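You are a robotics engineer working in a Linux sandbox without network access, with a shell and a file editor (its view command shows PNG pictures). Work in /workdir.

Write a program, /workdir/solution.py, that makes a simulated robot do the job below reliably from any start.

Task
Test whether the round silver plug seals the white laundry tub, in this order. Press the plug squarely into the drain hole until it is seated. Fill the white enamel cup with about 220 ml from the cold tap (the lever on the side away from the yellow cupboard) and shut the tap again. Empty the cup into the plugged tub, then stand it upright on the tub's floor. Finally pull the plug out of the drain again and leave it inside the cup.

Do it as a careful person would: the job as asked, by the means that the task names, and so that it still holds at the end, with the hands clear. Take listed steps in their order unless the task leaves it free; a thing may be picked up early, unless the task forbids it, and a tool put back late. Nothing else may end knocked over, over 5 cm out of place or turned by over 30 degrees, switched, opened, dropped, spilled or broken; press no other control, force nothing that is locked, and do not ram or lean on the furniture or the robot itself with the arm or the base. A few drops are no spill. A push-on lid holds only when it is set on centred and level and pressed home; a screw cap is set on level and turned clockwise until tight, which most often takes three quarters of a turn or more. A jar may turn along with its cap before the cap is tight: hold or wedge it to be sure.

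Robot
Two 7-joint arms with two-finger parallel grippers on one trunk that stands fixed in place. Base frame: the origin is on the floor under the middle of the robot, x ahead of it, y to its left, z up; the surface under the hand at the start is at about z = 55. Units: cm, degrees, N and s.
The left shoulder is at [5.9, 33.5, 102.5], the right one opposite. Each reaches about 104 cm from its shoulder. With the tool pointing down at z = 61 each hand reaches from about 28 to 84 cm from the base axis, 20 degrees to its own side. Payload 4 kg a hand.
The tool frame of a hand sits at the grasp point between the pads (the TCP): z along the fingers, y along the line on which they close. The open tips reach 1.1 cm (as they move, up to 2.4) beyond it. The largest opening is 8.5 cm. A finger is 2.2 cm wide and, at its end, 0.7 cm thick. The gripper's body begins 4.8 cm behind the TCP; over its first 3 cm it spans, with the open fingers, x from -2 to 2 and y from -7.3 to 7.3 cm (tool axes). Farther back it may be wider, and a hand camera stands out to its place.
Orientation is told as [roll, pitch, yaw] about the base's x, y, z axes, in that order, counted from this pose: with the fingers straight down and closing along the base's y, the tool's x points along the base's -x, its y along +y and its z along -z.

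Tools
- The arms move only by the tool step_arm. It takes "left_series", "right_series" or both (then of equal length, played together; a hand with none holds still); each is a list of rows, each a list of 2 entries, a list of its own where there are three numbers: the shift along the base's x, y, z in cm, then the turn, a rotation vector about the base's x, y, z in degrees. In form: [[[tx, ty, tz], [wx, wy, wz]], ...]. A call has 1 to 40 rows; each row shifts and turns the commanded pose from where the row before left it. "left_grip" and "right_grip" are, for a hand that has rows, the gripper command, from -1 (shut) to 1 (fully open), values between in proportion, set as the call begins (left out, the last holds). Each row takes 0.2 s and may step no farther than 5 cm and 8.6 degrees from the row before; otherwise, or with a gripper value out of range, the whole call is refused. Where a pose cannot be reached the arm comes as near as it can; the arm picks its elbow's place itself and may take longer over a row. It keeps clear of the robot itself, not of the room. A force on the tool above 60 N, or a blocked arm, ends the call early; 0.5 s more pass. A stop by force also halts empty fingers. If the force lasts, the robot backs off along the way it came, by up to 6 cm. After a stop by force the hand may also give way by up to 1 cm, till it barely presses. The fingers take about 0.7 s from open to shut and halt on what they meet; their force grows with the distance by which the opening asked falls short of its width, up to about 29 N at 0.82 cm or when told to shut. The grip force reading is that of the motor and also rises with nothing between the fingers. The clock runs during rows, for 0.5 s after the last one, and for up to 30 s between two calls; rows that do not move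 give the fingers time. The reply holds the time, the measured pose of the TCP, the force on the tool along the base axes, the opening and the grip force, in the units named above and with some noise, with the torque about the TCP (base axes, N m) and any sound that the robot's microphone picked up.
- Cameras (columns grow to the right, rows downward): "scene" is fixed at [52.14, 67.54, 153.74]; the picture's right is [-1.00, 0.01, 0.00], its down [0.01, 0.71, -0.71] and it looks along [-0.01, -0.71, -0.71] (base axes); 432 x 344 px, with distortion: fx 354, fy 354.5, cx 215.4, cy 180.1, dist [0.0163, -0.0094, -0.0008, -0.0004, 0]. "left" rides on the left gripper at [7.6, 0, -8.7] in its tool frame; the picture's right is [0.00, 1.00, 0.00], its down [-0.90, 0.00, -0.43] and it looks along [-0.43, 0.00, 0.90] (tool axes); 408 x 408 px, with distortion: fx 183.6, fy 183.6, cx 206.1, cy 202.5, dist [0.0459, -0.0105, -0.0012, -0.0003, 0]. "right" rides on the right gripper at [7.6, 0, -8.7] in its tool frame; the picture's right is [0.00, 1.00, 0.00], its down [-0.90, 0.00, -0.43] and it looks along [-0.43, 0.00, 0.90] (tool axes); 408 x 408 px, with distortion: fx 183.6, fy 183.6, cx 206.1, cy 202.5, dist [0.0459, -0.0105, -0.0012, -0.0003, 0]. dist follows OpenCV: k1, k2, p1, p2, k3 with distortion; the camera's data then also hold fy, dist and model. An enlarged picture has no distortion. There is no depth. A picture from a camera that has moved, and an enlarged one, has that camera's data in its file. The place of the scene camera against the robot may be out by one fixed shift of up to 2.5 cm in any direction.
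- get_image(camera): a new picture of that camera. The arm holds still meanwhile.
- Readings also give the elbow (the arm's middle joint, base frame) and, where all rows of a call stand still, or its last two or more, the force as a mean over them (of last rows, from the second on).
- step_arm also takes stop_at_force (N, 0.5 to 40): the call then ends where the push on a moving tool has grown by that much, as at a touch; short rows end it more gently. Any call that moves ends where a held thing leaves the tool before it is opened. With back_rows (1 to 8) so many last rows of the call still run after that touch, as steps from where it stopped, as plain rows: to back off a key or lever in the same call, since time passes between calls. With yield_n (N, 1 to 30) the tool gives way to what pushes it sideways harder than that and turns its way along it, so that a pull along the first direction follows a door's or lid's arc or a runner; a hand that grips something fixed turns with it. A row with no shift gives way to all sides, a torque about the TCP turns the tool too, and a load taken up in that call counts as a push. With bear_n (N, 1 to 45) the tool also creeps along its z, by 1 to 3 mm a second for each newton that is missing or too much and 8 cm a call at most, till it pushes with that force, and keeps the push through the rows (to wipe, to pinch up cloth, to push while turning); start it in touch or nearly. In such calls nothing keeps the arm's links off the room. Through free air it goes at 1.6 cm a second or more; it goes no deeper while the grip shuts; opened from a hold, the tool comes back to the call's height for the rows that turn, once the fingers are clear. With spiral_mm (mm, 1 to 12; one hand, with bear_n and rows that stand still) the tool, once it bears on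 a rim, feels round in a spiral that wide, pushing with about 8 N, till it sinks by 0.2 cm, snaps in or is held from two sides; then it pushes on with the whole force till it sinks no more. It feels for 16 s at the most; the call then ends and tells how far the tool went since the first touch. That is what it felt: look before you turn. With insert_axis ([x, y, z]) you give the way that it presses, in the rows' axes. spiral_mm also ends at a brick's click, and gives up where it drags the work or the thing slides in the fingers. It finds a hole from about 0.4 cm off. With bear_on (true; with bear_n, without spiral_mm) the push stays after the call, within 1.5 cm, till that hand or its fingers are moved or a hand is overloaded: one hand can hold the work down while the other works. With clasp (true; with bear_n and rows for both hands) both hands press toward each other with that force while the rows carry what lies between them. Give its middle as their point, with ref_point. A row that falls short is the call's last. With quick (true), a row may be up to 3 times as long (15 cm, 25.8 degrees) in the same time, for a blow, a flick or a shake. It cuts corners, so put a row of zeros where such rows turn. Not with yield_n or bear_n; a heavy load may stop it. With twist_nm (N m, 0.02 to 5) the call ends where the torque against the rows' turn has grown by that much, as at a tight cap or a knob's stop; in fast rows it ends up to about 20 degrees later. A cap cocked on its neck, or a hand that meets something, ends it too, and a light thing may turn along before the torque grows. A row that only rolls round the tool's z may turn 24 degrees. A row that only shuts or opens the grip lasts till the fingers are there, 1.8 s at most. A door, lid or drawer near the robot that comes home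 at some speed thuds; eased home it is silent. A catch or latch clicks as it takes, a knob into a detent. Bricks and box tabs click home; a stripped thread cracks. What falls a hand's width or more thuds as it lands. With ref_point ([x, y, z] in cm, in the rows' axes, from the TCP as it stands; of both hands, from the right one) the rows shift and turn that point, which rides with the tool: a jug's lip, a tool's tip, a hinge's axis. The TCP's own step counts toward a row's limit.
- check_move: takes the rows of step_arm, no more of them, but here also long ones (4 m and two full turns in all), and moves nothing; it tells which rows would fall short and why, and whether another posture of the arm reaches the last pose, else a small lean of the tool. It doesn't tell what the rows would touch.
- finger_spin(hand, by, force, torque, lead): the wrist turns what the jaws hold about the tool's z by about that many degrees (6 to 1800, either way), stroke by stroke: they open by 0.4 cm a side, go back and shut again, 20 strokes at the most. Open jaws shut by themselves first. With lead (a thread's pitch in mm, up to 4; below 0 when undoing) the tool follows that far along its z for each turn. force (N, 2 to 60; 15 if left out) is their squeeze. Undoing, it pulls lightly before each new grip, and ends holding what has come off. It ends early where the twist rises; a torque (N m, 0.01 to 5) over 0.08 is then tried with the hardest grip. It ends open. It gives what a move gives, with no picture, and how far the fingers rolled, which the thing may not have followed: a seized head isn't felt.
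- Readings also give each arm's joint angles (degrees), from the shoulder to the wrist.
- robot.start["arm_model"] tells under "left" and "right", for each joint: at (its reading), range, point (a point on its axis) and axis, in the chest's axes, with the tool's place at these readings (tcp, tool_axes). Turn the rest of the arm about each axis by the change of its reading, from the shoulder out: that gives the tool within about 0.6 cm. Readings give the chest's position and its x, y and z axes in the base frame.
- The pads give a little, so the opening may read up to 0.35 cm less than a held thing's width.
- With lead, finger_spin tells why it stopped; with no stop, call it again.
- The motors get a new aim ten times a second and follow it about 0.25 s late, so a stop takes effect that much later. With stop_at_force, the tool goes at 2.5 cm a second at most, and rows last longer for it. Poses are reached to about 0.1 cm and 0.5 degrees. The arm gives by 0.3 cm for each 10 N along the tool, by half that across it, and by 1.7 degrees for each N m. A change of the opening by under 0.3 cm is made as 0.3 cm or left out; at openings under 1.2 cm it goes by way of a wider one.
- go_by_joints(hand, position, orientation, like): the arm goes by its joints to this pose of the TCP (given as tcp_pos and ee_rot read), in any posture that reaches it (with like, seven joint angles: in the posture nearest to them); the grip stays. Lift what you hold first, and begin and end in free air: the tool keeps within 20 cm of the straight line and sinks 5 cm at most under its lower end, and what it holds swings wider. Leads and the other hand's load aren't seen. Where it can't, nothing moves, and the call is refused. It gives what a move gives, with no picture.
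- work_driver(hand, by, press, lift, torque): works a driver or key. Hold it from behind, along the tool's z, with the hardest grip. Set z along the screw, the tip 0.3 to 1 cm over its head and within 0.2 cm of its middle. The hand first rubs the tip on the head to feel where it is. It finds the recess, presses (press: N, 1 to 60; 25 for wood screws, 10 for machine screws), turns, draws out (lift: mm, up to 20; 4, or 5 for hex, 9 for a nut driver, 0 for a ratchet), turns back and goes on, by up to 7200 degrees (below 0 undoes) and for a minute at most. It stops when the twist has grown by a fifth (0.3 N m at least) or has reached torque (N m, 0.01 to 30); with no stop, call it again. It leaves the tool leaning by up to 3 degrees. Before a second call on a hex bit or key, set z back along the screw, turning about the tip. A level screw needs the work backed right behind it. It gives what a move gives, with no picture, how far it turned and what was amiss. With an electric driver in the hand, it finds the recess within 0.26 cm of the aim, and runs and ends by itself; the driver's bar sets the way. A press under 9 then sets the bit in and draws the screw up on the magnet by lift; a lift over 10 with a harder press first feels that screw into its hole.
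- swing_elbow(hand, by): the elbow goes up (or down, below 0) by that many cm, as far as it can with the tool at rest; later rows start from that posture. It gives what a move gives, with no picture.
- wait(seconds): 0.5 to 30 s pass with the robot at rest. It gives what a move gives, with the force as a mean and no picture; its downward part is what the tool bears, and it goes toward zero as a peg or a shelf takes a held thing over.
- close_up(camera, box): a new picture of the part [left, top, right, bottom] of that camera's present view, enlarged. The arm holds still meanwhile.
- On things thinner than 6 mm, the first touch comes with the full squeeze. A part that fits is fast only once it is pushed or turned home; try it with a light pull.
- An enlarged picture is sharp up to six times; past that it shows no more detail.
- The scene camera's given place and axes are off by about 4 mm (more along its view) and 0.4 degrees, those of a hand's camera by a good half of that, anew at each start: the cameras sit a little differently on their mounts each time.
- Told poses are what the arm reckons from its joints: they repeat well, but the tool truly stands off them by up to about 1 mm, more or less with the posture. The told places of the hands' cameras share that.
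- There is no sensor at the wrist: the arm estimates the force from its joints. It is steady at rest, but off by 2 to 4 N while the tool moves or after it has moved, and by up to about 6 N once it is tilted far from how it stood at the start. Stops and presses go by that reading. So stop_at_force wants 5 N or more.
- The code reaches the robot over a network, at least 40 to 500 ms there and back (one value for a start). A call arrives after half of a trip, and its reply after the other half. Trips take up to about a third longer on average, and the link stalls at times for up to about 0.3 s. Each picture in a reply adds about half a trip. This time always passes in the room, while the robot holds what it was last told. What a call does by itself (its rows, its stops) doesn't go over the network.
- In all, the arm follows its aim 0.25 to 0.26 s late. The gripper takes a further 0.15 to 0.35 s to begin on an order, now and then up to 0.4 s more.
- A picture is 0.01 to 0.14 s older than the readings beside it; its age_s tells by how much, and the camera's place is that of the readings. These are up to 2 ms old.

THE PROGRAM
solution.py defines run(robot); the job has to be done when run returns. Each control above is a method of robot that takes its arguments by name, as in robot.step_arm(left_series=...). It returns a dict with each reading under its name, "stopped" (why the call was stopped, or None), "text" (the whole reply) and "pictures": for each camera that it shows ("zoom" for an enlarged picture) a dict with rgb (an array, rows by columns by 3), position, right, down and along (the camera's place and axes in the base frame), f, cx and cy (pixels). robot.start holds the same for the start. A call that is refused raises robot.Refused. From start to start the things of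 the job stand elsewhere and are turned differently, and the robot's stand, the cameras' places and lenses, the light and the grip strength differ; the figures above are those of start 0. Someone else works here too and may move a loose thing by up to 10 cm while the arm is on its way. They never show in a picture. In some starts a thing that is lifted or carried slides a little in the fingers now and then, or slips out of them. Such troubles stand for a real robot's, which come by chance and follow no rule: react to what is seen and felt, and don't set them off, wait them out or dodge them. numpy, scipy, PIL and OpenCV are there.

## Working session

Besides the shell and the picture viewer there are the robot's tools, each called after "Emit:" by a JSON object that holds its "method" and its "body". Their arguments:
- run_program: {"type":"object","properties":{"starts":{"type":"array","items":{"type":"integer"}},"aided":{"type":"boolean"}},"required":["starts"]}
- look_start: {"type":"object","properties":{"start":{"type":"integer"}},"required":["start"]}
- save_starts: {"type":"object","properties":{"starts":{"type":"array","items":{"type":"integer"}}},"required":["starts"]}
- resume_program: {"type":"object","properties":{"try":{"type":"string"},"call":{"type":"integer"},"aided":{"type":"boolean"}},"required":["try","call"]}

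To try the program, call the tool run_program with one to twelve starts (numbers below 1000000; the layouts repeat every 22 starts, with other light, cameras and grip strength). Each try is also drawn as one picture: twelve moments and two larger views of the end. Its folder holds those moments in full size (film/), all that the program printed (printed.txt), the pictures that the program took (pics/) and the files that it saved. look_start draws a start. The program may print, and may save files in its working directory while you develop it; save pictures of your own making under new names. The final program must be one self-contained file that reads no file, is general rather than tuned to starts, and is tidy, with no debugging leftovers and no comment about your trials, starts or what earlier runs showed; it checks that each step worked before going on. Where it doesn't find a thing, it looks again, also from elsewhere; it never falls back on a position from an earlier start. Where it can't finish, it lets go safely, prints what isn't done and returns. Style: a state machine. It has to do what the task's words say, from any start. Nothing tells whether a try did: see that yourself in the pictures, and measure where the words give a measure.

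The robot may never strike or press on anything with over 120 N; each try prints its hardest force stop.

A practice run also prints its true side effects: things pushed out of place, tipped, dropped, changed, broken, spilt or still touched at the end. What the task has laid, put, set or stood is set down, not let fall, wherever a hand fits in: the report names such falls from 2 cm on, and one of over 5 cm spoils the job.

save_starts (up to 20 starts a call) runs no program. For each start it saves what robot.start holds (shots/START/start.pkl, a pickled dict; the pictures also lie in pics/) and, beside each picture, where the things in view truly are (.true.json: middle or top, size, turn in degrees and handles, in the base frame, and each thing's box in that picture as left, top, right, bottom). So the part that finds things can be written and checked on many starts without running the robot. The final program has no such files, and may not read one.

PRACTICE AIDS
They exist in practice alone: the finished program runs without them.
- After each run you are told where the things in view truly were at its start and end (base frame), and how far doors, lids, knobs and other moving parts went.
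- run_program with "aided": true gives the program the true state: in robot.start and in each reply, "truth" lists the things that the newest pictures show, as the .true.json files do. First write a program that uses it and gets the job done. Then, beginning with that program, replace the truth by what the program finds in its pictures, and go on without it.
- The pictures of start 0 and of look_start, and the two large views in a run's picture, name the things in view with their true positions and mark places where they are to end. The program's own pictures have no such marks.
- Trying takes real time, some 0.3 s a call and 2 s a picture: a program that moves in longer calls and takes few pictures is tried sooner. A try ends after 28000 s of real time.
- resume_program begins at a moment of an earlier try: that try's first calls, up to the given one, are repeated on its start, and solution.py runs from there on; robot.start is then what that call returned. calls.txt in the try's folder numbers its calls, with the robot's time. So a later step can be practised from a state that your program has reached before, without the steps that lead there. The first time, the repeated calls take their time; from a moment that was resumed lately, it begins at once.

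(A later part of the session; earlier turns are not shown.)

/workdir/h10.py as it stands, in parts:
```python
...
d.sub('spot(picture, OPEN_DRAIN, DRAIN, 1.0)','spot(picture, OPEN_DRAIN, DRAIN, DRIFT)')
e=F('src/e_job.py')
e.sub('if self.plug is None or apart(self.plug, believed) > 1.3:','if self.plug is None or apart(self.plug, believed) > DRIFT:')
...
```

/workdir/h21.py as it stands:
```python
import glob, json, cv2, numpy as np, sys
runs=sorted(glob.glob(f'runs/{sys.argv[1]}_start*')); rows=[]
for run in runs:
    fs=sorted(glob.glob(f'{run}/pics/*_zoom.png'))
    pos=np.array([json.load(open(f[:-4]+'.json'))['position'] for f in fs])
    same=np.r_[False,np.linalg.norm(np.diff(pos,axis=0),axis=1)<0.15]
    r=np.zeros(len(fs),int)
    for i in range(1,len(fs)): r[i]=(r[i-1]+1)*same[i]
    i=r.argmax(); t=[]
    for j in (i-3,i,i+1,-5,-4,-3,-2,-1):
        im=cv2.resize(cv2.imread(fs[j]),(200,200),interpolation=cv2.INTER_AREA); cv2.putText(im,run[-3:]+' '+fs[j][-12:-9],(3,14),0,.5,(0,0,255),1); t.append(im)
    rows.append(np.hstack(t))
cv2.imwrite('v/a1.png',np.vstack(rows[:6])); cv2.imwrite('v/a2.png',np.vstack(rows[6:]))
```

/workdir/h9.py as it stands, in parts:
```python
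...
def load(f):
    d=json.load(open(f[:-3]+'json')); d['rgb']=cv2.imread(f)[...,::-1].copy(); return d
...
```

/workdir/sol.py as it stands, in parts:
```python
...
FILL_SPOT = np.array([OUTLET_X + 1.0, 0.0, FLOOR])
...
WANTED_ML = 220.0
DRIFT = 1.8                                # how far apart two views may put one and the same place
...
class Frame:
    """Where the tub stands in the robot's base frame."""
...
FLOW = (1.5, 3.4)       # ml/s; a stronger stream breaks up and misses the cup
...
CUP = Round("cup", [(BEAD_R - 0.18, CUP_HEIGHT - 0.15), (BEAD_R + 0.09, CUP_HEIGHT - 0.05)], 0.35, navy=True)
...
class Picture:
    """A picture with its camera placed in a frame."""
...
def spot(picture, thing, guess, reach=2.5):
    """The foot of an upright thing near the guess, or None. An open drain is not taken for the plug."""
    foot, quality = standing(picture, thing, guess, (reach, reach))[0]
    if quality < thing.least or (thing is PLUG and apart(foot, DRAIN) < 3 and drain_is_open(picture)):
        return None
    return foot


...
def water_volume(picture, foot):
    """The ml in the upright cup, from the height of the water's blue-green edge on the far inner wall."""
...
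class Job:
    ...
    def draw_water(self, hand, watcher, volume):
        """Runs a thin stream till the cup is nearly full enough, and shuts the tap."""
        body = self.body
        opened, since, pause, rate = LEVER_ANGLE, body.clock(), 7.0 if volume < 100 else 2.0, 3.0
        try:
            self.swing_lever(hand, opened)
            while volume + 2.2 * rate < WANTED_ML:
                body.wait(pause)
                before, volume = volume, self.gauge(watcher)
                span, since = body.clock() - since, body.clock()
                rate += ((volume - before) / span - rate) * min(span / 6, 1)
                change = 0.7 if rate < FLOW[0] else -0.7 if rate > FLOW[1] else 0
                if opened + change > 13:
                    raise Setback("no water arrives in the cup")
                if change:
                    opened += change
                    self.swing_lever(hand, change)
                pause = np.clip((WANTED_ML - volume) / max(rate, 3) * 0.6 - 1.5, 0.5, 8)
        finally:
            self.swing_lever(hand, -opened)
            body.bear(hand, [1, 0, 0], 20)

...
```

Emit:
{"method": "resume_program", "body": {"try": "059_start315", "call": 86}}

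```text
start 315: the program ran to its end; ended at 636 s after 151 calls; force stops 0; side effects: none; picture: runs/061_start315/film.png
truly, at the start (base frame, cm): plug middle [80.5, 26.3, 87.3], turned 21.0 degrees; laundry tub plug hole top [68.1, -2.6, 55.0], turned -45.0 degrees; mixing cup middle [71.1, -23.9, 59.0], turned -162.0 degrees; laundry tub middle [70.3, -0.4, 43.0], turned -45.0 degrees; laundry tub inside top [66.0, -4.7, 55.0], turned -45.0 degrees
truly, at the end (base frame, cm): plug middle [57.6, 4.1, 56.7], turned 0.0 degrees; laundry tub plug hole top [68.1, -2.6, 55.0], turned -45.0 degrees; mixing cup middle [58.7, 5.3, 59.0], turned 51.0 degrees; laundry tub middle [70.3, -0.4, 43.0], turned -45.0 degrees; laundry tub inside top [66.0, -4.7, 55.0], turned -45.0 degrees
truly, parts that move: tap spout turns from 0 (shut) to 60 (open) degrees: 0 at the start, 0 to 0 on the way, 0 at the end; hot tap turns from 0 (shut) to 85 (open) degrees: 0 at the start, 0 to 0 on the way, 0 at the end; cold tap turns from 0 (shut) to 85 (open) degrees: -0 at the start, -0 to 6.7 on the way, 0 at the end
Setback in place_cup: the plug has not stayed in the drain.
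The cup holds about 225 ml.
Done: the plug lies in the cup, which stands upright in the tub.
```

```bash
cd /workdir && cp solution_v12.py solution.py && cmp solution.py sol.py && echo restored && ls -d runs/06*
```

```text
restored
runs/060_start315
runs/060_start318
runs/060_start319
runs/060_start320
runs/060_start321
runs/060_start322
runs/060_start323
runs/060_start324
runs/060_start325
runs/060_start326
runs/060_start327
runs/060_start328
runs/061_start315
```

Emit:
{"method": "run_program", "body": {"starts": [329,330,331,332,333,334,335,336,337,338,339,340]}}

```text
start 329: the program ran to its end; ended at 444 s after 180 calls; force stops 0; side effects: none; picture: runs/062_start329/film.png
truly, at the start (base frame, cm): plug middle [37.6, 65.5, 87.3], turned -99.0 degrees; laundry tub plug hole top [55.0, 41.3, 55.0], turned 0.0 degrees; mixing cup middle [46.9, 38.6, 59.0], turned -76.0 degrees; laundry tub middle [55.0, 44.4, 43.0], turned 0.0 degrees; laundry tub inside top [55.0, 38.3, 55.0], turned 0.0 degrees; tap spout middle [55.0, 60.7, 113.0], turned to 0.0 degrees (shut 0.0, open 60.0); hot tap middle [48.7, 68.5, 93.1], turned to 0.0 degrees (shut 0.0, open 85.0); cold tap middle [61.4, 68.5, 93.1], turned to -0.0 degrees (shut 0.0, open 85.0)
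truly, at the end (base frame, cm): plug middle [42.0, 45.7, 56.7], turned -61.0 degrees; laundry tub plug hole top [55.0, 41.3, 55.0], turned 0.0 degrees; mixing cup middle [40.5, 45.6, 59.0], turned -174.0 degrees; laundry tub middle [55.0, 44.4, 43.0], turned 0.0 degrees; laundry tub inside top [55.0, 38.3, 55.0], turned 0.0 degrees; tap spout middle [55.0, 60.7, 113.0], turned to 0.0 degrees (shut 0.0, open 60.0)
truly, parts that move: tap spout turns from 0 (shut) to 60 (open) degrees: 0 at the start, 0 to 0 on the way, 0 at the end; hot tap turns from 0 (shut) to 85 (open) degrees: 0 at the start, 0 to 0 on the way, 0 at the end; cold tap turns from 0 (shut) to 85 (open) degrees: -0 at the start, -0 to 6.7 on the way, 0 at the end
The cup holds about 216 ml.
Done: the plug lies in the cup, which stands upright in the tub.

start 330: the program ran to its end; ended at 526 s after 225 calls; force stops 0; side effects: none; picture: runs/062_start330/film.png
truly, at the start (base frame, cm): plug middle [77.6, 10.1, 87.3], turned -138.0 degrees; laundry tub plug hole top [51.3, 0.0, 55.0], turned -90.0 degrees; mixing cup middle [58.4, -11.0, 59.0], turned -158.0 degrees; laundry tub middle [54.4, 0.0, 43.0], turned -90.0 degrees; laundry tub inside top [48.3, 0.0, 55.0], turned -90.0 degrees; tap spout middle [70.7, 0.0, 113.0], turned to 0.0 degrees (shut 0.0, open 60.0); hot tap middle [78.5, 6.4, 93.1], turned to 0.0 degrees (shut 0.0, open 85.0)
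truly, at the end (base frame, cm): plug middle [57.9, -9.5, 56.7], turned -135.0 degrees; laundry tub plug hole top [51.3, 0.0, 55.0], turned -90.0 degrees; mixing cup middle [57.2, -10.7, 59.0], turned -119.0 degrees; laundry tub middle [54.4, 0.0, 43.0], turned -90.0 degrees; laundry tub inside top [48.3, 0.0, 55.0], turned -90.0 degrees
truly, parts that move: tap spout turns from 0 (shut) to 60 (open) degrees: 0 at the start, 0 to 0 on the way, 0 at the end; hot tap turns from 0 (shut) to 85 (open) degrees: 0 at the start, 0 to 0 on the way, 0 at the end; cold tap turns from 0 (shut) to 85 (open) degrees: -0 at the start, -0 to 7.3 on the way, 0 at the end
Setback in place_cup: the fingers missed the cup.
The cup holds about 218 ml.
Setback in stow_plug: the right hand did not get through: stopped in row 9 (right hand): the held thing left the tool; the commanded pose is now the measured one.
Setback in stow_plug: the right hand did not get through: stopped in row 6 (right hand): the held thing left the tool; the commanded pose is now the measured one.
Done: the plug lies in the cup, which stands upright in the tub.

start 331: the program ran to its end; ended at 513 s after 188 calls; force stops 0; side effects: none; picture: runs/062_start331/film.png
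truly, at the start (base frame, cm): plug middle [69.1, 25.5, 87.3], turned -122.0 degrees; laundry tub plug hole top [64.6, -6.2, 55.0], turned -45.0 degrees; mixing cup middle [76.8, -11.7, 59.0], turned 117.0 degrees; laundry tub middle [66.8, -3.9, 43.0], turned -45.0 degrees; laundry tub inside top [62.4, -8.3, 55.0], turned -45.0 degrees; tap spout middle [78.3, 7.6, 113.0], turned to 0.0 degrees (shut 0.0, open 60.0)
truly, at the end (base frame, cm): plug middle [50.9, 0.5, 56.7], turned -114.0 degrees; laundry tub plug hole top [64.6, -6.2, 55.0], turned -45.0 degrees; mixing cup middle [49.3, 0.9, 59.0], turned 163.0 degrees; laundry tub middle [66.8, -3.9, 43.0], turned -45.0 degrees; laundry tub inside top [62.4, -8.3, 55.0], turned -45.0 degrees
truly, parts that move: tap spout turns from 0 (shut) to 60 (open) degrees: 0 at the start, 0 to 0 on the way, 0 at the end; cold tap turns from 0 (shut) to 85 (open) degrees: -0 at the start, -0 to 7.4 on the way, 0 at the end; hot tap turns from 0 (shut) to 85 (open) degrees: 0 at the start, 0 to 0 on the way, 0 at the end
Setback in place_plug: the fingers missed the plug.
The cup holds about 225 ml.
Done: the plug lies in the cup, which stands upright in the tub.

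start 332: the program ran to its end; ended at 473 s after 209 calls; force stops 0; side effects: none; picture: runs/062_start332/film.png
truly, at the start (base frame, cm): plug middle [70.1, 35.1, 87.3], turned -165.0 degrees; laundry tub plug hole top [64.6, 0.9, 55.0], turned -45.0 degrees; mixing cup middle [63.5, 9.5, 59.0], turned 30.0 degrees; laundry tub middle [66.8, 3.1, 43.0], turned -45.0 degrees; laundry tub inside top [62.4, -1.2, 55.0], turned -45.0 degrees
truly, at the end (base frame, cm): plug middle [62.0, 14.5, 56.7], turned -165.0 degrees; laundry tub plug hole top [64.6, 0.9, 55.0], turned -45.0 degrees; mixing cup middle [62.1, 16.0, 59.0], turned 95.0 degrees; laundry tub middle [66.8, 3.1, 43.0], turned -45.0 degrees; laundry tub inside top [62.4, -1.2, 55.0], turned -45.0 degrees
truly, parts that move: tap spout turns from 0 (shut) to 60 (open) degrees: 0 at the start, 0 to 0 on the way, 0 at the end; hot tap turns from 0 (shut) to 85 (open) degrees: 0 at the start, 0 to 0 on the way, 0 at the end; cold tap turns from 0 (shut) to 85 (open) degrees: -0 at the start, -0 to 8.5 on the way, 0.5 at the end
The cup holds about 221 ml.
Setback in stow_plug: the left hand did not get through: stopped in row 14 (left hand): the held thing left the tool; the commanded pose is now the measured one.
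Done: the plug lies in the cup, which stands upright in the tub.

start 333: the program ran to its end; ended at 420 s after 179 calls; force stops 0; side effects: none; picture: runs/062_start333/film.png
truly, at the start (base frame, cm): plug middle [80.2, 12.9, 87.3], turned -152.0 degrees; laundry tub plug hole top [56.3, -5.0, 55.0], turned -90.0 degrees; mixing cup middle [68.0, -5.6, 59.0], turned -77.0 degrees; laundry tub middle [59.4, -5.0, 43.0], turned -90.0 degrees; laundry tub inside top [53.3, -5.0, 55.0], turned -90.0 degrees; tap spout middle [75.7, -5.0, 113.0], turned to 0.0 degrees (shut 0.0, open 60.0)
truly, at the end (base frame, cm): plug middle [58.2, -18.1, 56.7], turned -150.0 degrees; laundry tub plug hole top [56.3, -5.0, 55.0], turned -90.0 degrees; mixing cup middle [57.3, -19.3, 59.0], turned -125.0 degrees; laundry tub middle [59.4, -5.0, 43.0], turned -90.0 degrees; laundry tub inside top [53.3, -5.0, 55.0], turned -90.0 degrees
truly, parts that move: tap spout turns from 0 (shut) to 60 (open) degrees: 0 at the start, 0 to 0 on the way, 0 at the end; hot tap turns from 0 (shut) to 85 (open) degrees: 0 at the start, 0 to 0 on the way, 0 at the end; cold tap turns from 0 (shut) to 85 (open) degrees: -0 at the start, -0 to 7.7 on the way, 0 at the end
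The cup holds about 221 ml.
Done: the plug lies in the cup, which stands upright in the tub.

start 334: the program ran to its end; ended at 394 s after 175 calls; force stops 0; side effects: none; picture: runs/062_start334/film.png
truly, at the start (base frame, cm): plug middle [70.7, 23.3, 87.3], turned 75.0 degrees; laundry tub plug hole top [64.6, -6.2, 55.0], turned -45.0 degrees; mixing cup middle [74.1, -14.2, 59.0], turned -84.0 degrees; laundry tub middle [66.8, -3.9, 43.0], turned -45.0 degrees; laundry tub inside top [62.4, -8.3, 55.0], turned -45.0 degrees
truly, at the end (base frame, cm): plug middle [55.7, 4.3, 56.7], turned 80.0 degrees; laundry tub plug hole top [64.6, -6.2, 55.0], turned -45.0 degrees; mixing cup middle [57.2, 4.8, 59.0], turned 16.0 degrees; laundry tub middle [66.8, -3.9, 43.0], turned -45.0 degrees; laundry tub inside top [62.4, -8.3, 55.0], turned -45.0 degrees
truly, parts that move: tap spout turns from 0 (shut) to 60 (open) degrees: 0 at the start, 0 to 0 on the way, 0 at the end; hot tap turns from 0 (shut) to 85 (open) degrees: 0 at the start, 0 to 0 on the way, 0 at the end; cold tap turns from 0 (shut) to 85 (open) degrees: -0 at the start, -0 to 8.2 on the way, 0 at the end
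The cup holds about 223 ml.
Done: the plug lies in the cup, which stands upright in the tub.

start 335: the program ran to its end; ended at 502 s after 197 calls; force stops 0; side effects: none; picture: runs/062_start335/film.png
truly, at the start (base frame, cm): plug middle [80.4, 16.3, 87.3], turned 75.0 degrees; laundry tub plug hole top [51.3, 0.0, 55.0], turned -90.0 degrees; mixing cup middle [33.4, -17.9, 59.0], turned 81.0 degrees; laundry tub middle [54.4, 0.0, 43.0], turned -90.0 degrees; laundry tub inside top [48.3, 0.0, 55.0], turned -90.0 degrees; tap spout middle [70.7, 0.0, 113.0], turned to 0.0 degrees (shut 0.0, open 60.0); cold tap middle [78.5, -6.3, 93.1], turned to -0.0 degrees (shut 0.0, open 85.0)
truly, at the end (base frame, cm): plug middle [49.2, 12.8, 56.7], turned 82.0 degrees; laundry tub plug hole top [51.3, 0.0, 55.0], turned -90.0 degrees; mixing cup middle [47.9, 13.5, 59.0], turned 154.0 degrees; laundry tub middle [54.4, 0.0, 43.0], turned -90.0 degrees; laundry tub inside top [48.3, 0.0, 55.0], turned -90.0 degrees
truly, parts that move: tap spout turns from 0 (shut) to 60 (open) degrees: 0 at the start, 0 to 0 on the way, 0 at the end; cold tap turns from 0 (shut) to 85 (open) degrees: -0 at the start, -0 to 9.2 on the way, 0.1 at the end; hot tap turns from 0 (shut) to 85 (open) degrees: 0 at the start, 0 to 0 on the way, 0 at the end
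The cup holds about 238 ml.
Done: the plug lies in the cup, which stands upright in the tub.

start 336: the program ran to its end; ended at 459 s after 178 calls; force stops 0; side effects: none; picture: runs/062_start336/film.png
truly, at the start (base frame, cm): plug middle [78.0, 19.0, 87.3], turned 169.0 degrees; laundry tub plug hole top [64.6, -6.2, 55.0], turned -45.0 degrees; mixing cup middle [49.5, -14.1, 59.0], turned 145.0 degrees; laundry tub middle [66.8, -3.9, 43.0], turned -45.0 degrees; laundry tub inside top [62.4, -8.3, 55.0], turned -45.0 degrees
truly, at the end (base frame, cm): plug middle [51.4, -6.8, 56.7], turned -175.0 degrees; laundry tub plug hole top [64.6, -6.2, 55.0], turned -45.0 degrees; mixing cup middle [51.4, -5.4, 59.0], turned 99.0 degrees; laundry tub middle [66.8, -3.9, 43.0], turned -45.0 degrees; laundry tub inside top [62.4, -8.3, 55.0], turned -45.0 degrees
truly, parts that move: tap spout turns from 0 (shut) to 60 (open) degrees: 0 at the start, 0 to 0 on the way, 0 at the end; cold tap turns from 0 (shut) to 85 (open) degrees: -0 at the start, -0 to 7.2 on the way, -0 at the end; hot tap turns from 0 (shut) to 85 (open) degrees: 0 at the start, 0 to 0 on the way, 0 at the end
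The cup holds about 223 ml.
Done: the plug lies in the cup, which stands upright in the tub.

start 337: the program ran to its end; ended at 456 s after 184 calls; force stops 0; side effects: none; picture: runs/062_start337/film.png
truly, at the start (base frame, cm): plug middle [80.5, 26.3, 87.3], turned 21.0 degrees; laundry tub plug hole top [68.1, -2.6, 55.0], turned -45.0 degrees; mixing cup middle [71.1, -23.9, 59.0], turned -162.0 degrees; laundry tub middle [70.3, -0.4, 43.0], turned -45.0 degrees; laundry tub inside top [66.0, -4.7, 55.0], turned -45.0 degrees
truly, at the end (base frame, cm): plug middle [62.8, -13.5, 56.7], turned 28.0 degrees; laundry tub plug hole top [68.1, -2.6, 55.0], turned -45.0 degrees; mixing cup middle [62.6, -14.9, 59.0], turned -100.0 degrees; laundry tub middle [70.3, -0.4, 43.0], turned -45.0 degrees; laundry tub inside top [66.0, -4.7, 55.0], turned -45.0 degrees
truly, parts that move: tap spout turns from 0 (shut) to 60 (open) degrees: 0 at the start, 0 to 0 on the way, 0 at the end; hot tap turns from 0 (shut) to 85 (open) degrees: 0 at the start, 0 to 0 on the way, 0 at the end; cold tap turns from 0 (shut) to 85 (open) degrees: -0 at the start, -0 to 6.7 on the way, 0 at the end
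The cup holds about 221 ml.
Done: the plug lies in the cup, which stands upright in the tub.

start 338: the program ran to its end; ended at 498 s after 192 calls; force stops 0; side effects: none; picture: runs/062_start338/film.png
truly, at the start (base frame, cm): plug middle [73.5, 22.8, 87.3], turned -33.0 degrees; laundry tub plug hole top [64.6, -6.2, 55.0], turned -45.0 degrees; mixing cup middle [64.6, -16.8, 59.0], turned 39.0 degrees; laundry tub middle [66.8, -3.9, 43.0], turned -45.0 degrees; laundry tub inside top [62.4, -8.3, 55.0], turned -45.0 degrees
truly, at the end (base frame, cm): plug middle [52.9, 4.6, 56.7], turned -40.0 degrees; laundry tub plug hole top [64.6, -6.2, 55.0], turned -45.0 degrees; mixing cup middle [52.6, 6.0, 59.0], turned 99.0 degrees; laundry tub middle [66.8, -3.9, 43.0], turned -45.0 degrees; laundry tub inside top [62.4, -8.3, 55.0], turned -45.0 degrees
truly, parts that move: tap spout turns from 0 (shut) to 60 (open) degrees: 0 at the start, 0 to 0 on the way, 0 at the end; hot tap turns from 0 (shut) to 85 (open) degrees: 0 at the start, 0 to 0 on the way, 0 at the end; cold tap turns from 0 (shut) to 85 (open) degrees: -0 at the start, -0 to 7.7 on the way, 0.1 at the end
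Setback in place_plug: the fingers missed the plug.
The cup holds about 225 ml.
Done: the plug lies in the cup, which stands upright in the tub.

start 339: the program ran to its end; ended at 513 s after 215 calls; force stops 0; side effects: none; picture: runs/062_start339/film.png
truly, at the start (base frame, cm): plug middle [72.4, 20.1, 87.3], turned 125.0 degrees; laundry tub plug hole top [64.6, -6.2, 55.0], turned -45.0 degrees; mixing cup middle [73.3, -5.0, 59.0], turned -93.0 degrees; laundry tub middle [66.8, -3.9, 43.0], turned -45.0 degrees; laundry tub inside top [62.4, -8.3, 55.0], turned -45.0 degrees; tap spout middle [78.3, 7.6, 113.0], turned to 0.0 degrees (shut 0.0, open 60.0); hot tap middle [79.3, 17.6, 93.1], turned to 0.0 degrees (shut 0.0, open 85.0)
truly, at the end (base frame, cm): plug middle [64.8, -17.7, 56.7], turned 119.0 degrees; laundry tub plug hole top [64.6, -6.2, 55.0], turned -45.0 degrees; mixing cup middle [65.3, -19.1, 59.0], turned -74.0 degrees; laundry tub middle [66.8, -3.9, 43.0], turned -45.0 degrees; laundry tub inside top [62.4, -8.3, 55.0], turned -45.0 degrees
truly, parts that move: tap spout turns from 0 (shut) to 60 (open) degrees: 0 at the start, 0 to 0 on the way, 0 at the end; hot tap turns from 0 (shut) to 85 (open) degrees: 0 at the start, 0 to 0 on the way, 0 at the end; cold tap turns from 0 (shut) to 85 (open) degrees: -0 at the start, -0 to 6.4 on the way, 0 at the end
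The cup holds about 221 ml.
Done: the plug lies in the cup, which stands upright in the tub.

start 340: the program ran to its end; ended at 608 s after 233 calls; force stops 0; side effects: none; picture: runs/062_start340/film.png
truly, at the start (base frame, cm): plug middle [78.0, 21.0, 87.3], turned -47.0 degrees; laundry tub plug hole top [71.6, -6.2, 55.0], turned -45.0 degrees; mixing cup middle [66.3, -28.2, 59.0], turned 74.0 degrees; laundry tub middle [73.9, -3.9, 43.0], turned -45.0 degrees; laundry tub inside top [69.5, -8.3, 55.0], turned -45.0 degrees
truly, at the end (base frame, cm): plug middle [66.2, -18.8, 56.7], turned -79.0 degrees; laundry tub plug hole top [71.6, -6.2, 55.0], turned -45.0 degrees; mixing cup middle [66.2, -17.2, 59.0], turned 86.0 degrees; laundry tub middle [73.9, -3.9, 43.0], turned -45.0 degrees; laundry tub inside top [69.5, -8.3, 55.0], turned -45.0 degrees
truly, parts that move: tap spout turns from 0 (shut) to 60 (open) degrees: 0 at the start, 0 to 0 on the way, 0 at the end; cold tap turns from 0 (shut) to 85 (open) degrees: -0 at the start, -0 to 6.8 on the way, 0 at the end; hot tap turns from 0 (shut) to 85 (open) degrees: 0 at the start, 0 to 0 on the way, 0 at the end
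Setback in place_plug: the fingers missed the plug.
The cup holds about 223 ml.
Setback in stow_plug: the plug did not touch down where it should.
Done: the plug lies in the cup, which stands upright in the tub.
```

```bash
cd /workdir && python3 h21.py 062 && python3 - <<'EOF'
import glob,cv2,numpy as np
rows=[]
def row(fs,tag):
    t=[]
    for f in fs:
        im=cv2.resize(cv2.imread(f),(200,200),interpolation=cv2.INTER_AREA); cv2.putText(im,tag+' '+f[-12:-9],(3,14),0,.5,(0,0,255),1); t.append(im)
    while len(t)<8: t.append(t[0]*0)
    rows.append(np.hstack(t))
z=lambda s:sorted(glob.glob(f'runs/062_start{s}/pics/*_zoom.png'))
row(z(330)[-16:-8],'330'); row(z(330)[-8:],'330'); row(z(332)[-8:],'332'); row(z(340)[-16:-8],'340'); row(z(340)[-8:],'340')
f=z(335); row(f[-23:-15],'335'); row(f[-15:-7],'335')
cv2.imwrite('v/a3.png',np.vstack(rows))
EOF
cut -c1-60 runs/062_start335/calls.txt | sed -n 95,150p | tr '\n' ';'; grep -n "^LEVER_ANGLE\|^FLOW" solution.py
```

```text
95 223.6 s step_arm;96 224.7 s step_arm;97 227.6 s step_arm;98 228.0 s close_up;99 230.8 s step_arm;100 233.3 s go_by_joints;101 233.7 s close_up;102 236.5 s step_arm;103 239.0 s go_by_joints;104 241.2 s go_by_joints;105 244.1 s go_by_joints;106 246.9 s go_by_joints;107 250.2 s go_by_joints;108 252.6 s go_by_joints;109 256.7 s step_arm;110 258.8 s step_arm;111 259.9 s step_arm;112 260.2 s close_up;113 265.4 s wait;114 265.8 s close_up;115 267.5 s step_arm;116 275.4 s wait;117 275.9 s close_up;118 277.2 s step_arm;119 286.1 s wait;120 286.5 s close_up;121 287.8 s step_arm;122 296.7 s wait;123 297.1 s close_up;124 298.4 s step_arm;125 307.0 s wait;126 307.4 s close_up;127 308.8 s step_arm;128 314.2 s wait;129 314.6 s close_up;130 315.9 s step_arm;131 317.3 s wait;132 317.7 s close_up;133 319.1 s step_arm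;134 320.2 s step_arm;135 323.5 s step_arm;136 323.9 s close_up;137 329.0 s wait;138 329.4 s close_up;139 332.2 s step_arm;140 334.9 s step_arm;141 338.1 s go_by_joints;142 340.3 s go_by_joints;143 342.6 s go_by_joints;144 344.7 s go_by_joints;145 347.7 s go_by_joints;146 350.7 s go_by_joints;147 353.2 s go_by_joints;148 355.4 s go_by_joints;149 355.8 s close_up;150 363.2 s step_arm;624:LEVER_ANGLE = 6.0       # opens the tap to a thin stream
625:FLOW = (1.5, 3.4)       # ml/s; a stronger stream breaks up and misses the cup
```

View /workdir/v/a3.png

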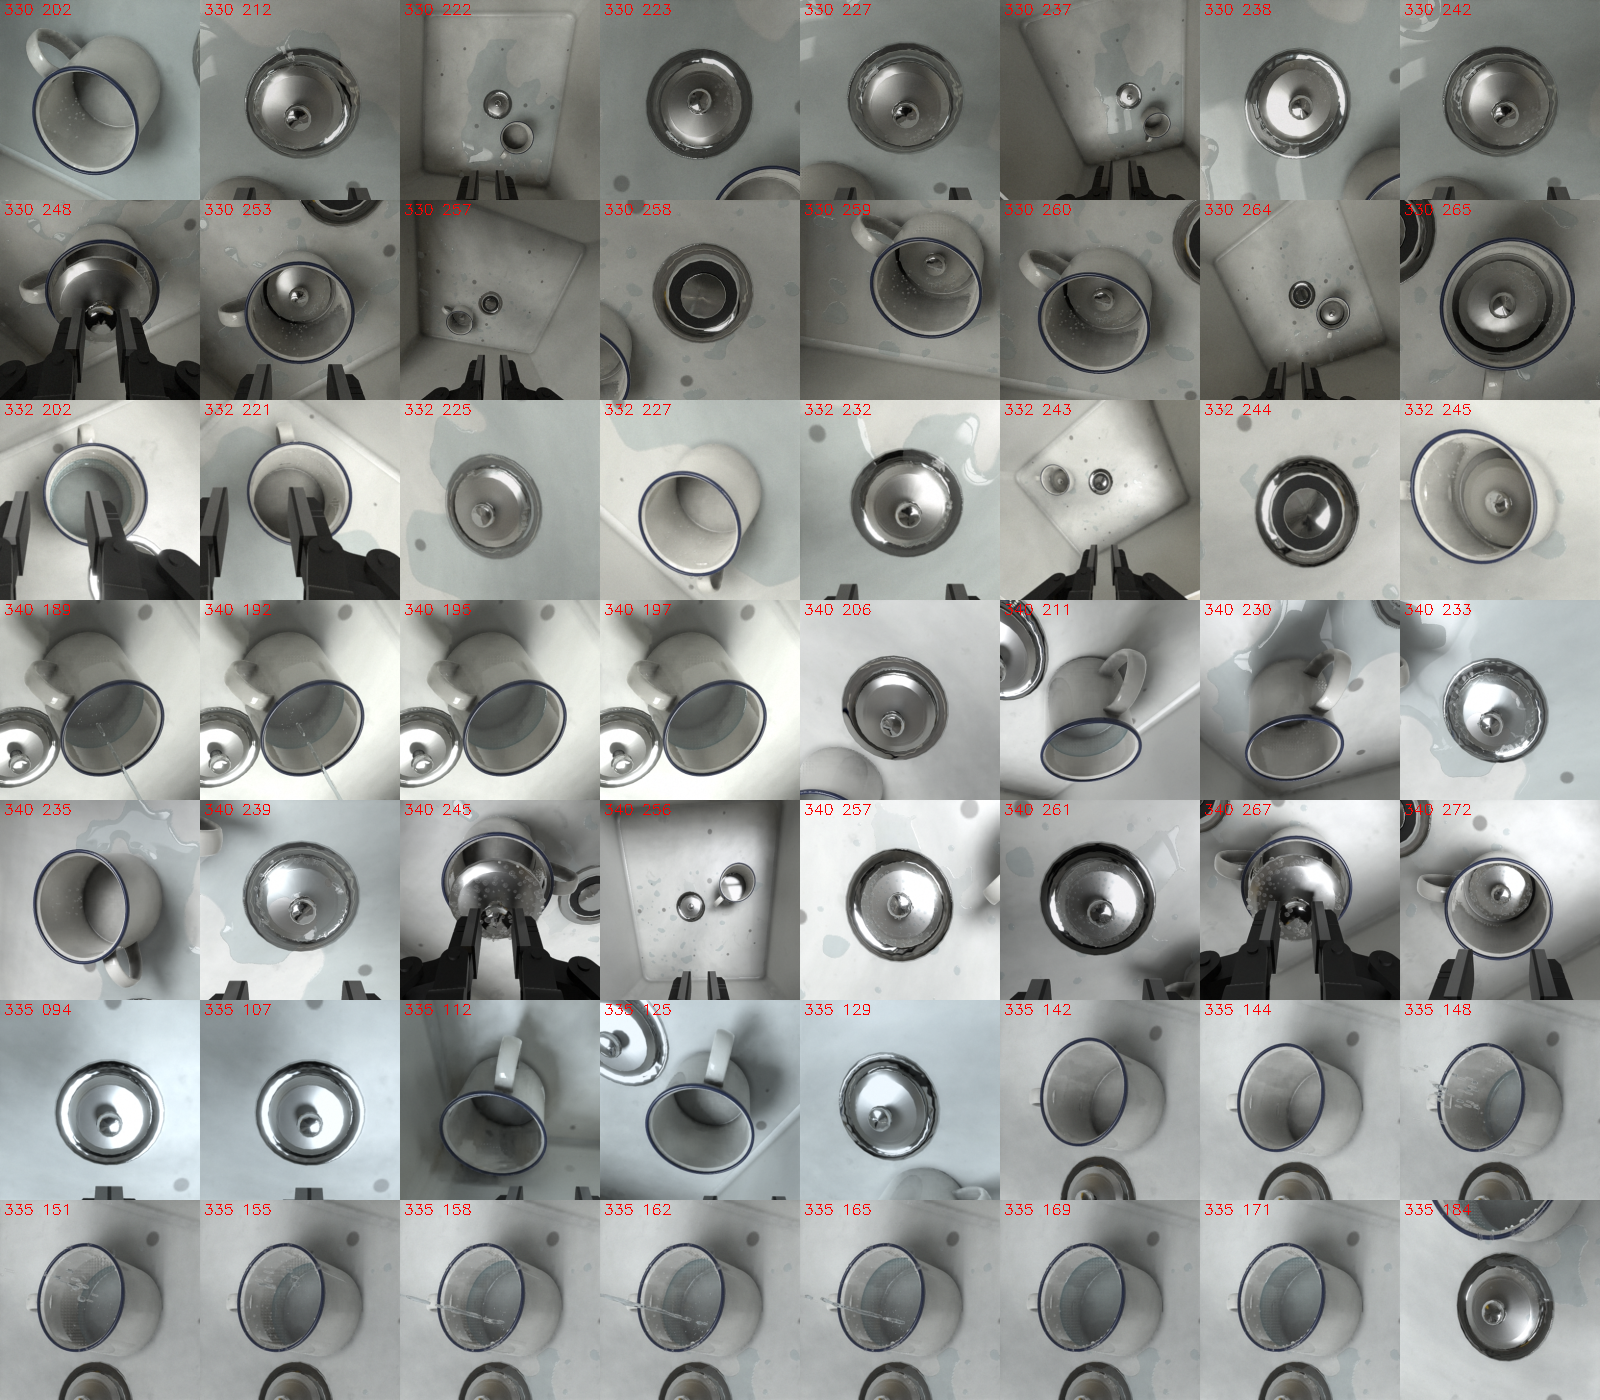

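View /workdir/v/a1.png

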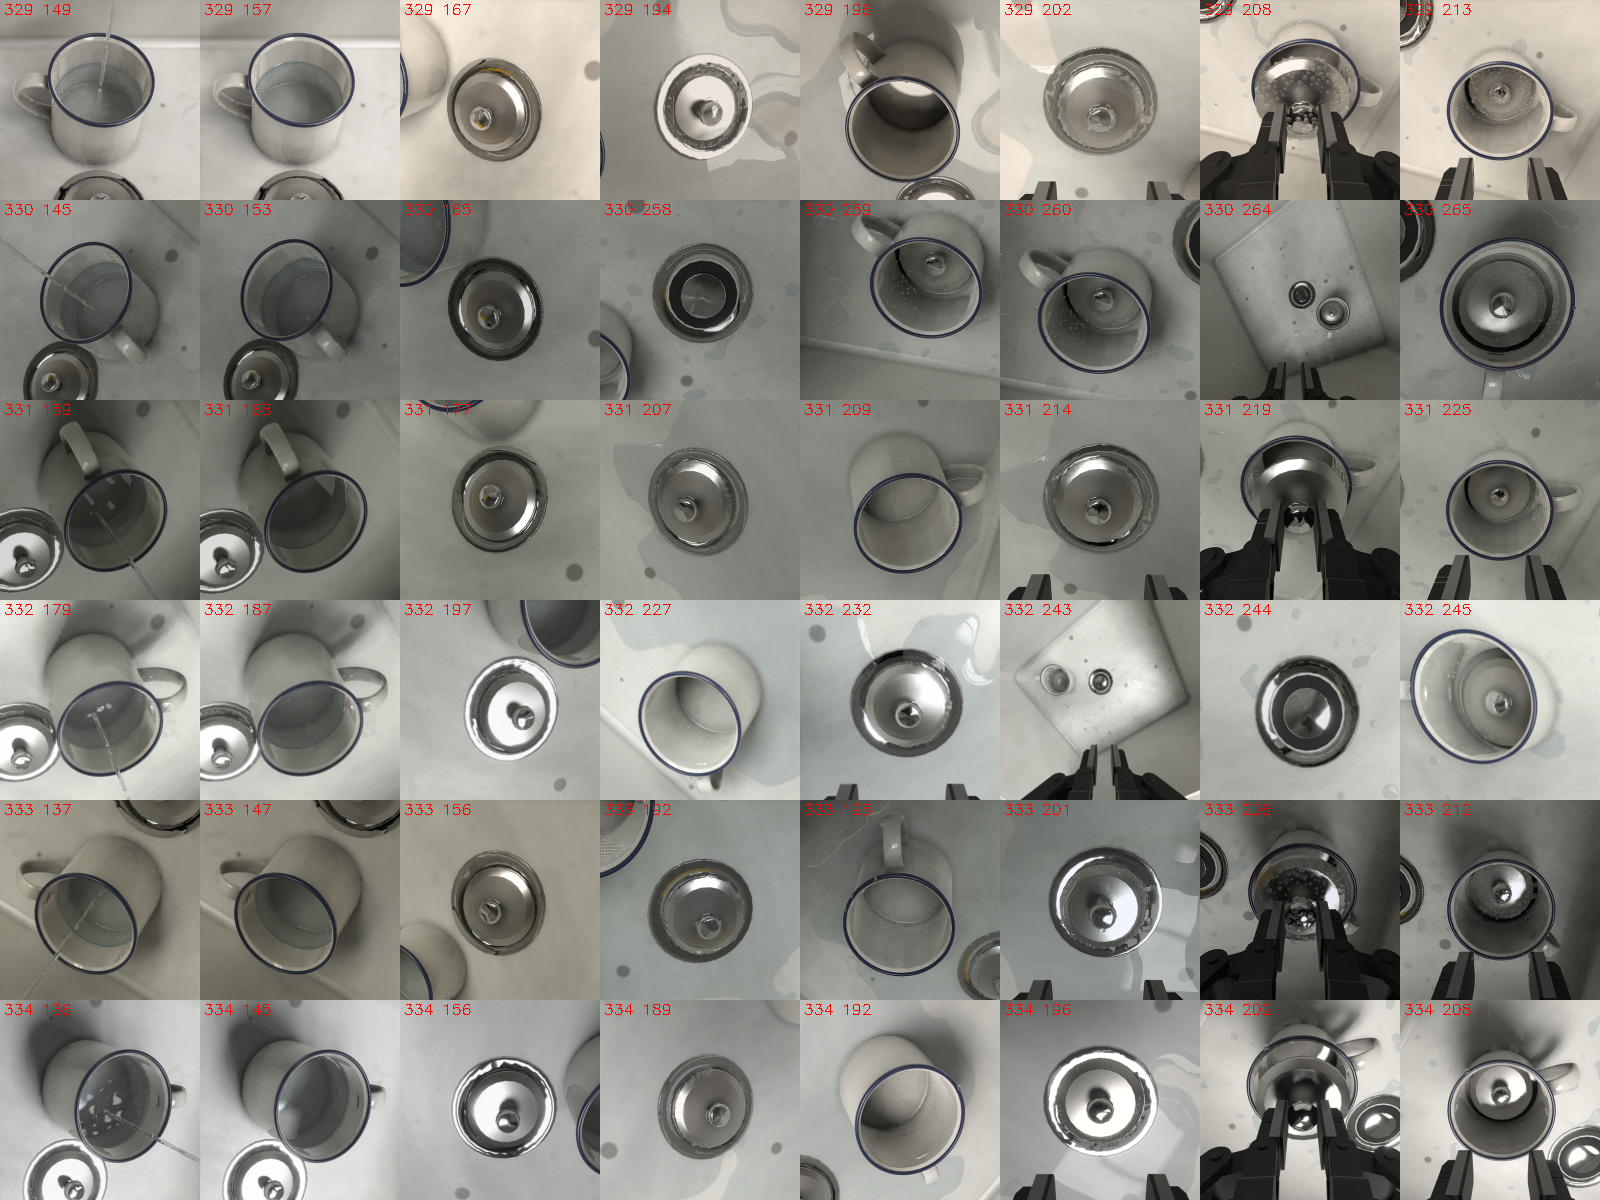

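View /workdir/v/a2.png

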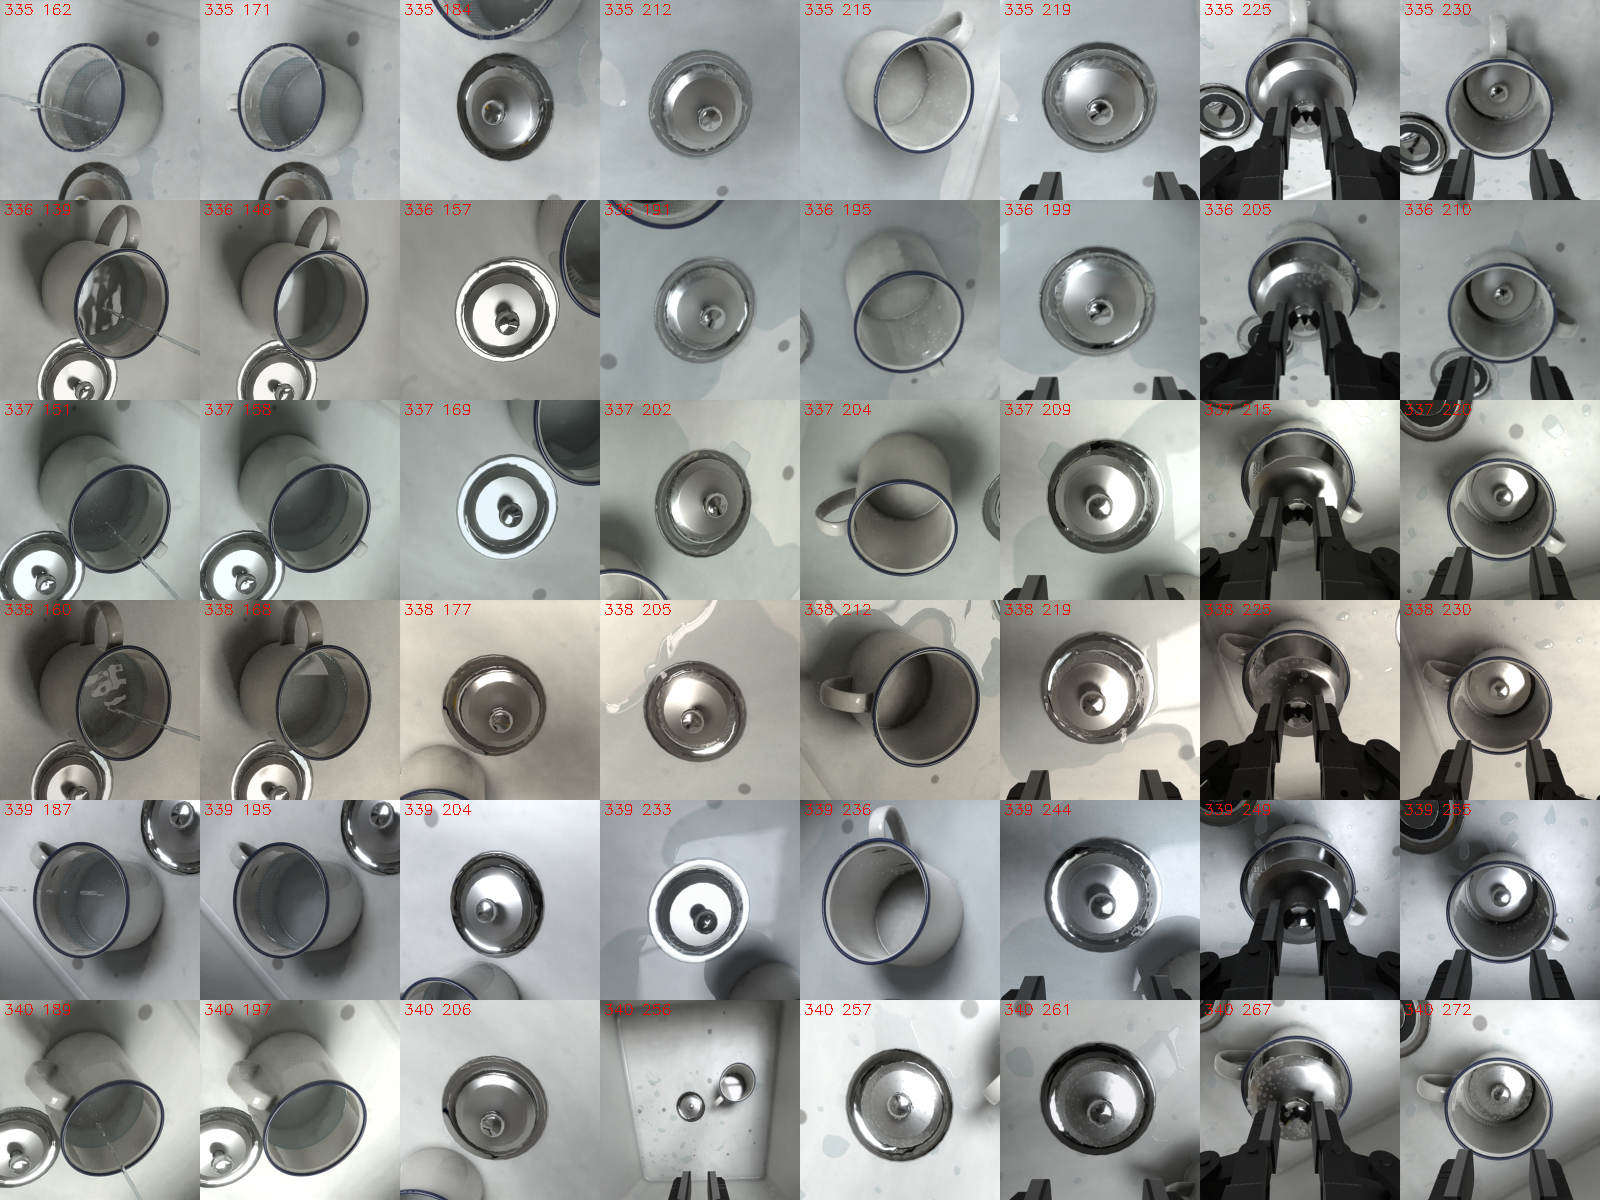

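```bash
cd /workdir && cat > h22.py <<'EOF'
import glob,json,sys,cv2,numpy as np
from sol import *
run,fr=sys.argv[1],eval(sys.argv[2])
fs=sorted(glob.glob(f'runs/{run}/pics/*_zoom.png'))
js=[json.load(open(f[:-4]+'.json')) for f in fs]
pos=np.array([j['position'] for j in js])
same=np.r_[False,np.linalg.norm(np.diff(pos,axis=0),axis=1)<0.15]
r=np.zeros(len(fs),int)
for i in range(1,len(fs)): r[i]=(r[i-1]+1)*same[i]
i=r.argmax(); ts=[float(l.split()[1]) for l in open(f'runs/{run}/calls.txt') if 'close_up' in l]
foot=FILL_SPOT
for k in range(i-r[i],i+1):
    d=dict(js[k]); d['rgb']=cv2.imread(fs[k])[...,::-1]
    p=Picture(d,Frame(*fr)); foot=spot(p,CUP,foot,DRIFT)
    print(fs[k][-12:-9],ts[k] if len(ts)==len(fs) else '',foot.round(2),round(water_volume(p,foot)))
EOF
python3 h22.py 062_start335 "(51.3,0,0.0)"; python3 h22.py 062_start332 "(64.6,0.9,45.0)"; python3 h22.py 062_start339 "(64.6,-6.2,45.0)"
```

```text
142 260.2 [10.23  0.32 55.  ] 0
144 265.8 [10.23  0.31 55.  ] 0
148 275.9 [10.23  0.32 55.  ] 34
151 286.5 [10.24  0.31 55.  ] 88
155 297.1 [10.23  0.31 55.  ] 142
158 307.4 [10.23  0.3  55.  ] 181
162 314.6 [10.24  0.31 55.  ] 211
165 317.7 [10.23  0.31 55.  ] 225
169 323.9 [10.23  0.3  55.  ] 240
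171 329.4 [10.23  0.3  55.  ] 240
157 257.7 [ 8.83  0.25 55.  ] 0
159 262.6 [ 8.83  0.25 55.  ] 0
163 271.8 [ 8.83  0.25 55.  ] 29
165 280.7 [ 8.84  0.25 55.  ] 69
169 290.5 [ 8.84  0.25 55.  ] 113
172 300.2 [ 8.83  0.25 55.  ] 152
176 310.1 [ 8.83  0.25 55.  ] 189
179 315.5 [ 8.83  0.25 55.  ] 208
181 317.5 [ 8.83  0.25 55.  ] 213
184 321.9 [ 8.83  0.27 55.  ] 223
187 326.8 [ 8.83  0.25 55.  ] 221
155 251.1 [ 9.51  0.1  55.  ] 0
157 256.1 [ 9.51  0.09 55.  ] 0
161 265.4 [ 9.52  0.09 55.  ] 0
164 275.3 [ 9.51  0.09 55.  ] 37
168 285.1 [ 9.51  0.09 55.  ] 61
170 294.1 [ 9.51  0.09 55.  ] 83
173 303.1 [ 9.51  0.09 55.  ] 105
175 312.1 [ 9.51  0.09 55.  ] 127
178 321.1 [ 9.51  0.09 55.  ] 150
180 330.0 [ 9.51  0.09 55.  ] 174
183 339.1 [ 9.51  0.09 55.  ] 196
185 343.6 [ 9.51  0.09 55.  ] 208
187 345.9 [ 9.51  0.09 55.  ] 213
189 347.4 [ 9.51  0.09 55.  ] 218
192 352.2 [ 9.5  0.1 55. ] 223
195 357.2 [ 9.5  0.1 55. ] 223
```

```bash
cd /workdir && python3 - <<'EOF'
p='src/e_job.py'
s=open(p).read()
a='''                change = 0.7 if rate < FLOW[0] else -0.7 if rate > FLOW[1] else 0
'''
b='''                change = 0.7 if rate < FLOW[0] else -0.7 if rate > FLOW[1] and volume < WANTED_ML - 30 else 0
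'''
assert s.count(a)==1
open(p,'w').write(s.replace(a,b))
EOF
python3 build.py && diff solution_v12.py sol.py; cp sol.py solution_v13.py && cp sol.py solution.py && python3 -c "import solution"
```

```text
1469c1469
<                 change = 0.7 if rate < FLOW[0] else -0.7 if rate > FLOW[1] else 0
---
>                 change = 0.7 if rate < FLOW[0] else -0.7 if rate > FLOW[1] and volume < WANTED_ML - 30 else 0
```

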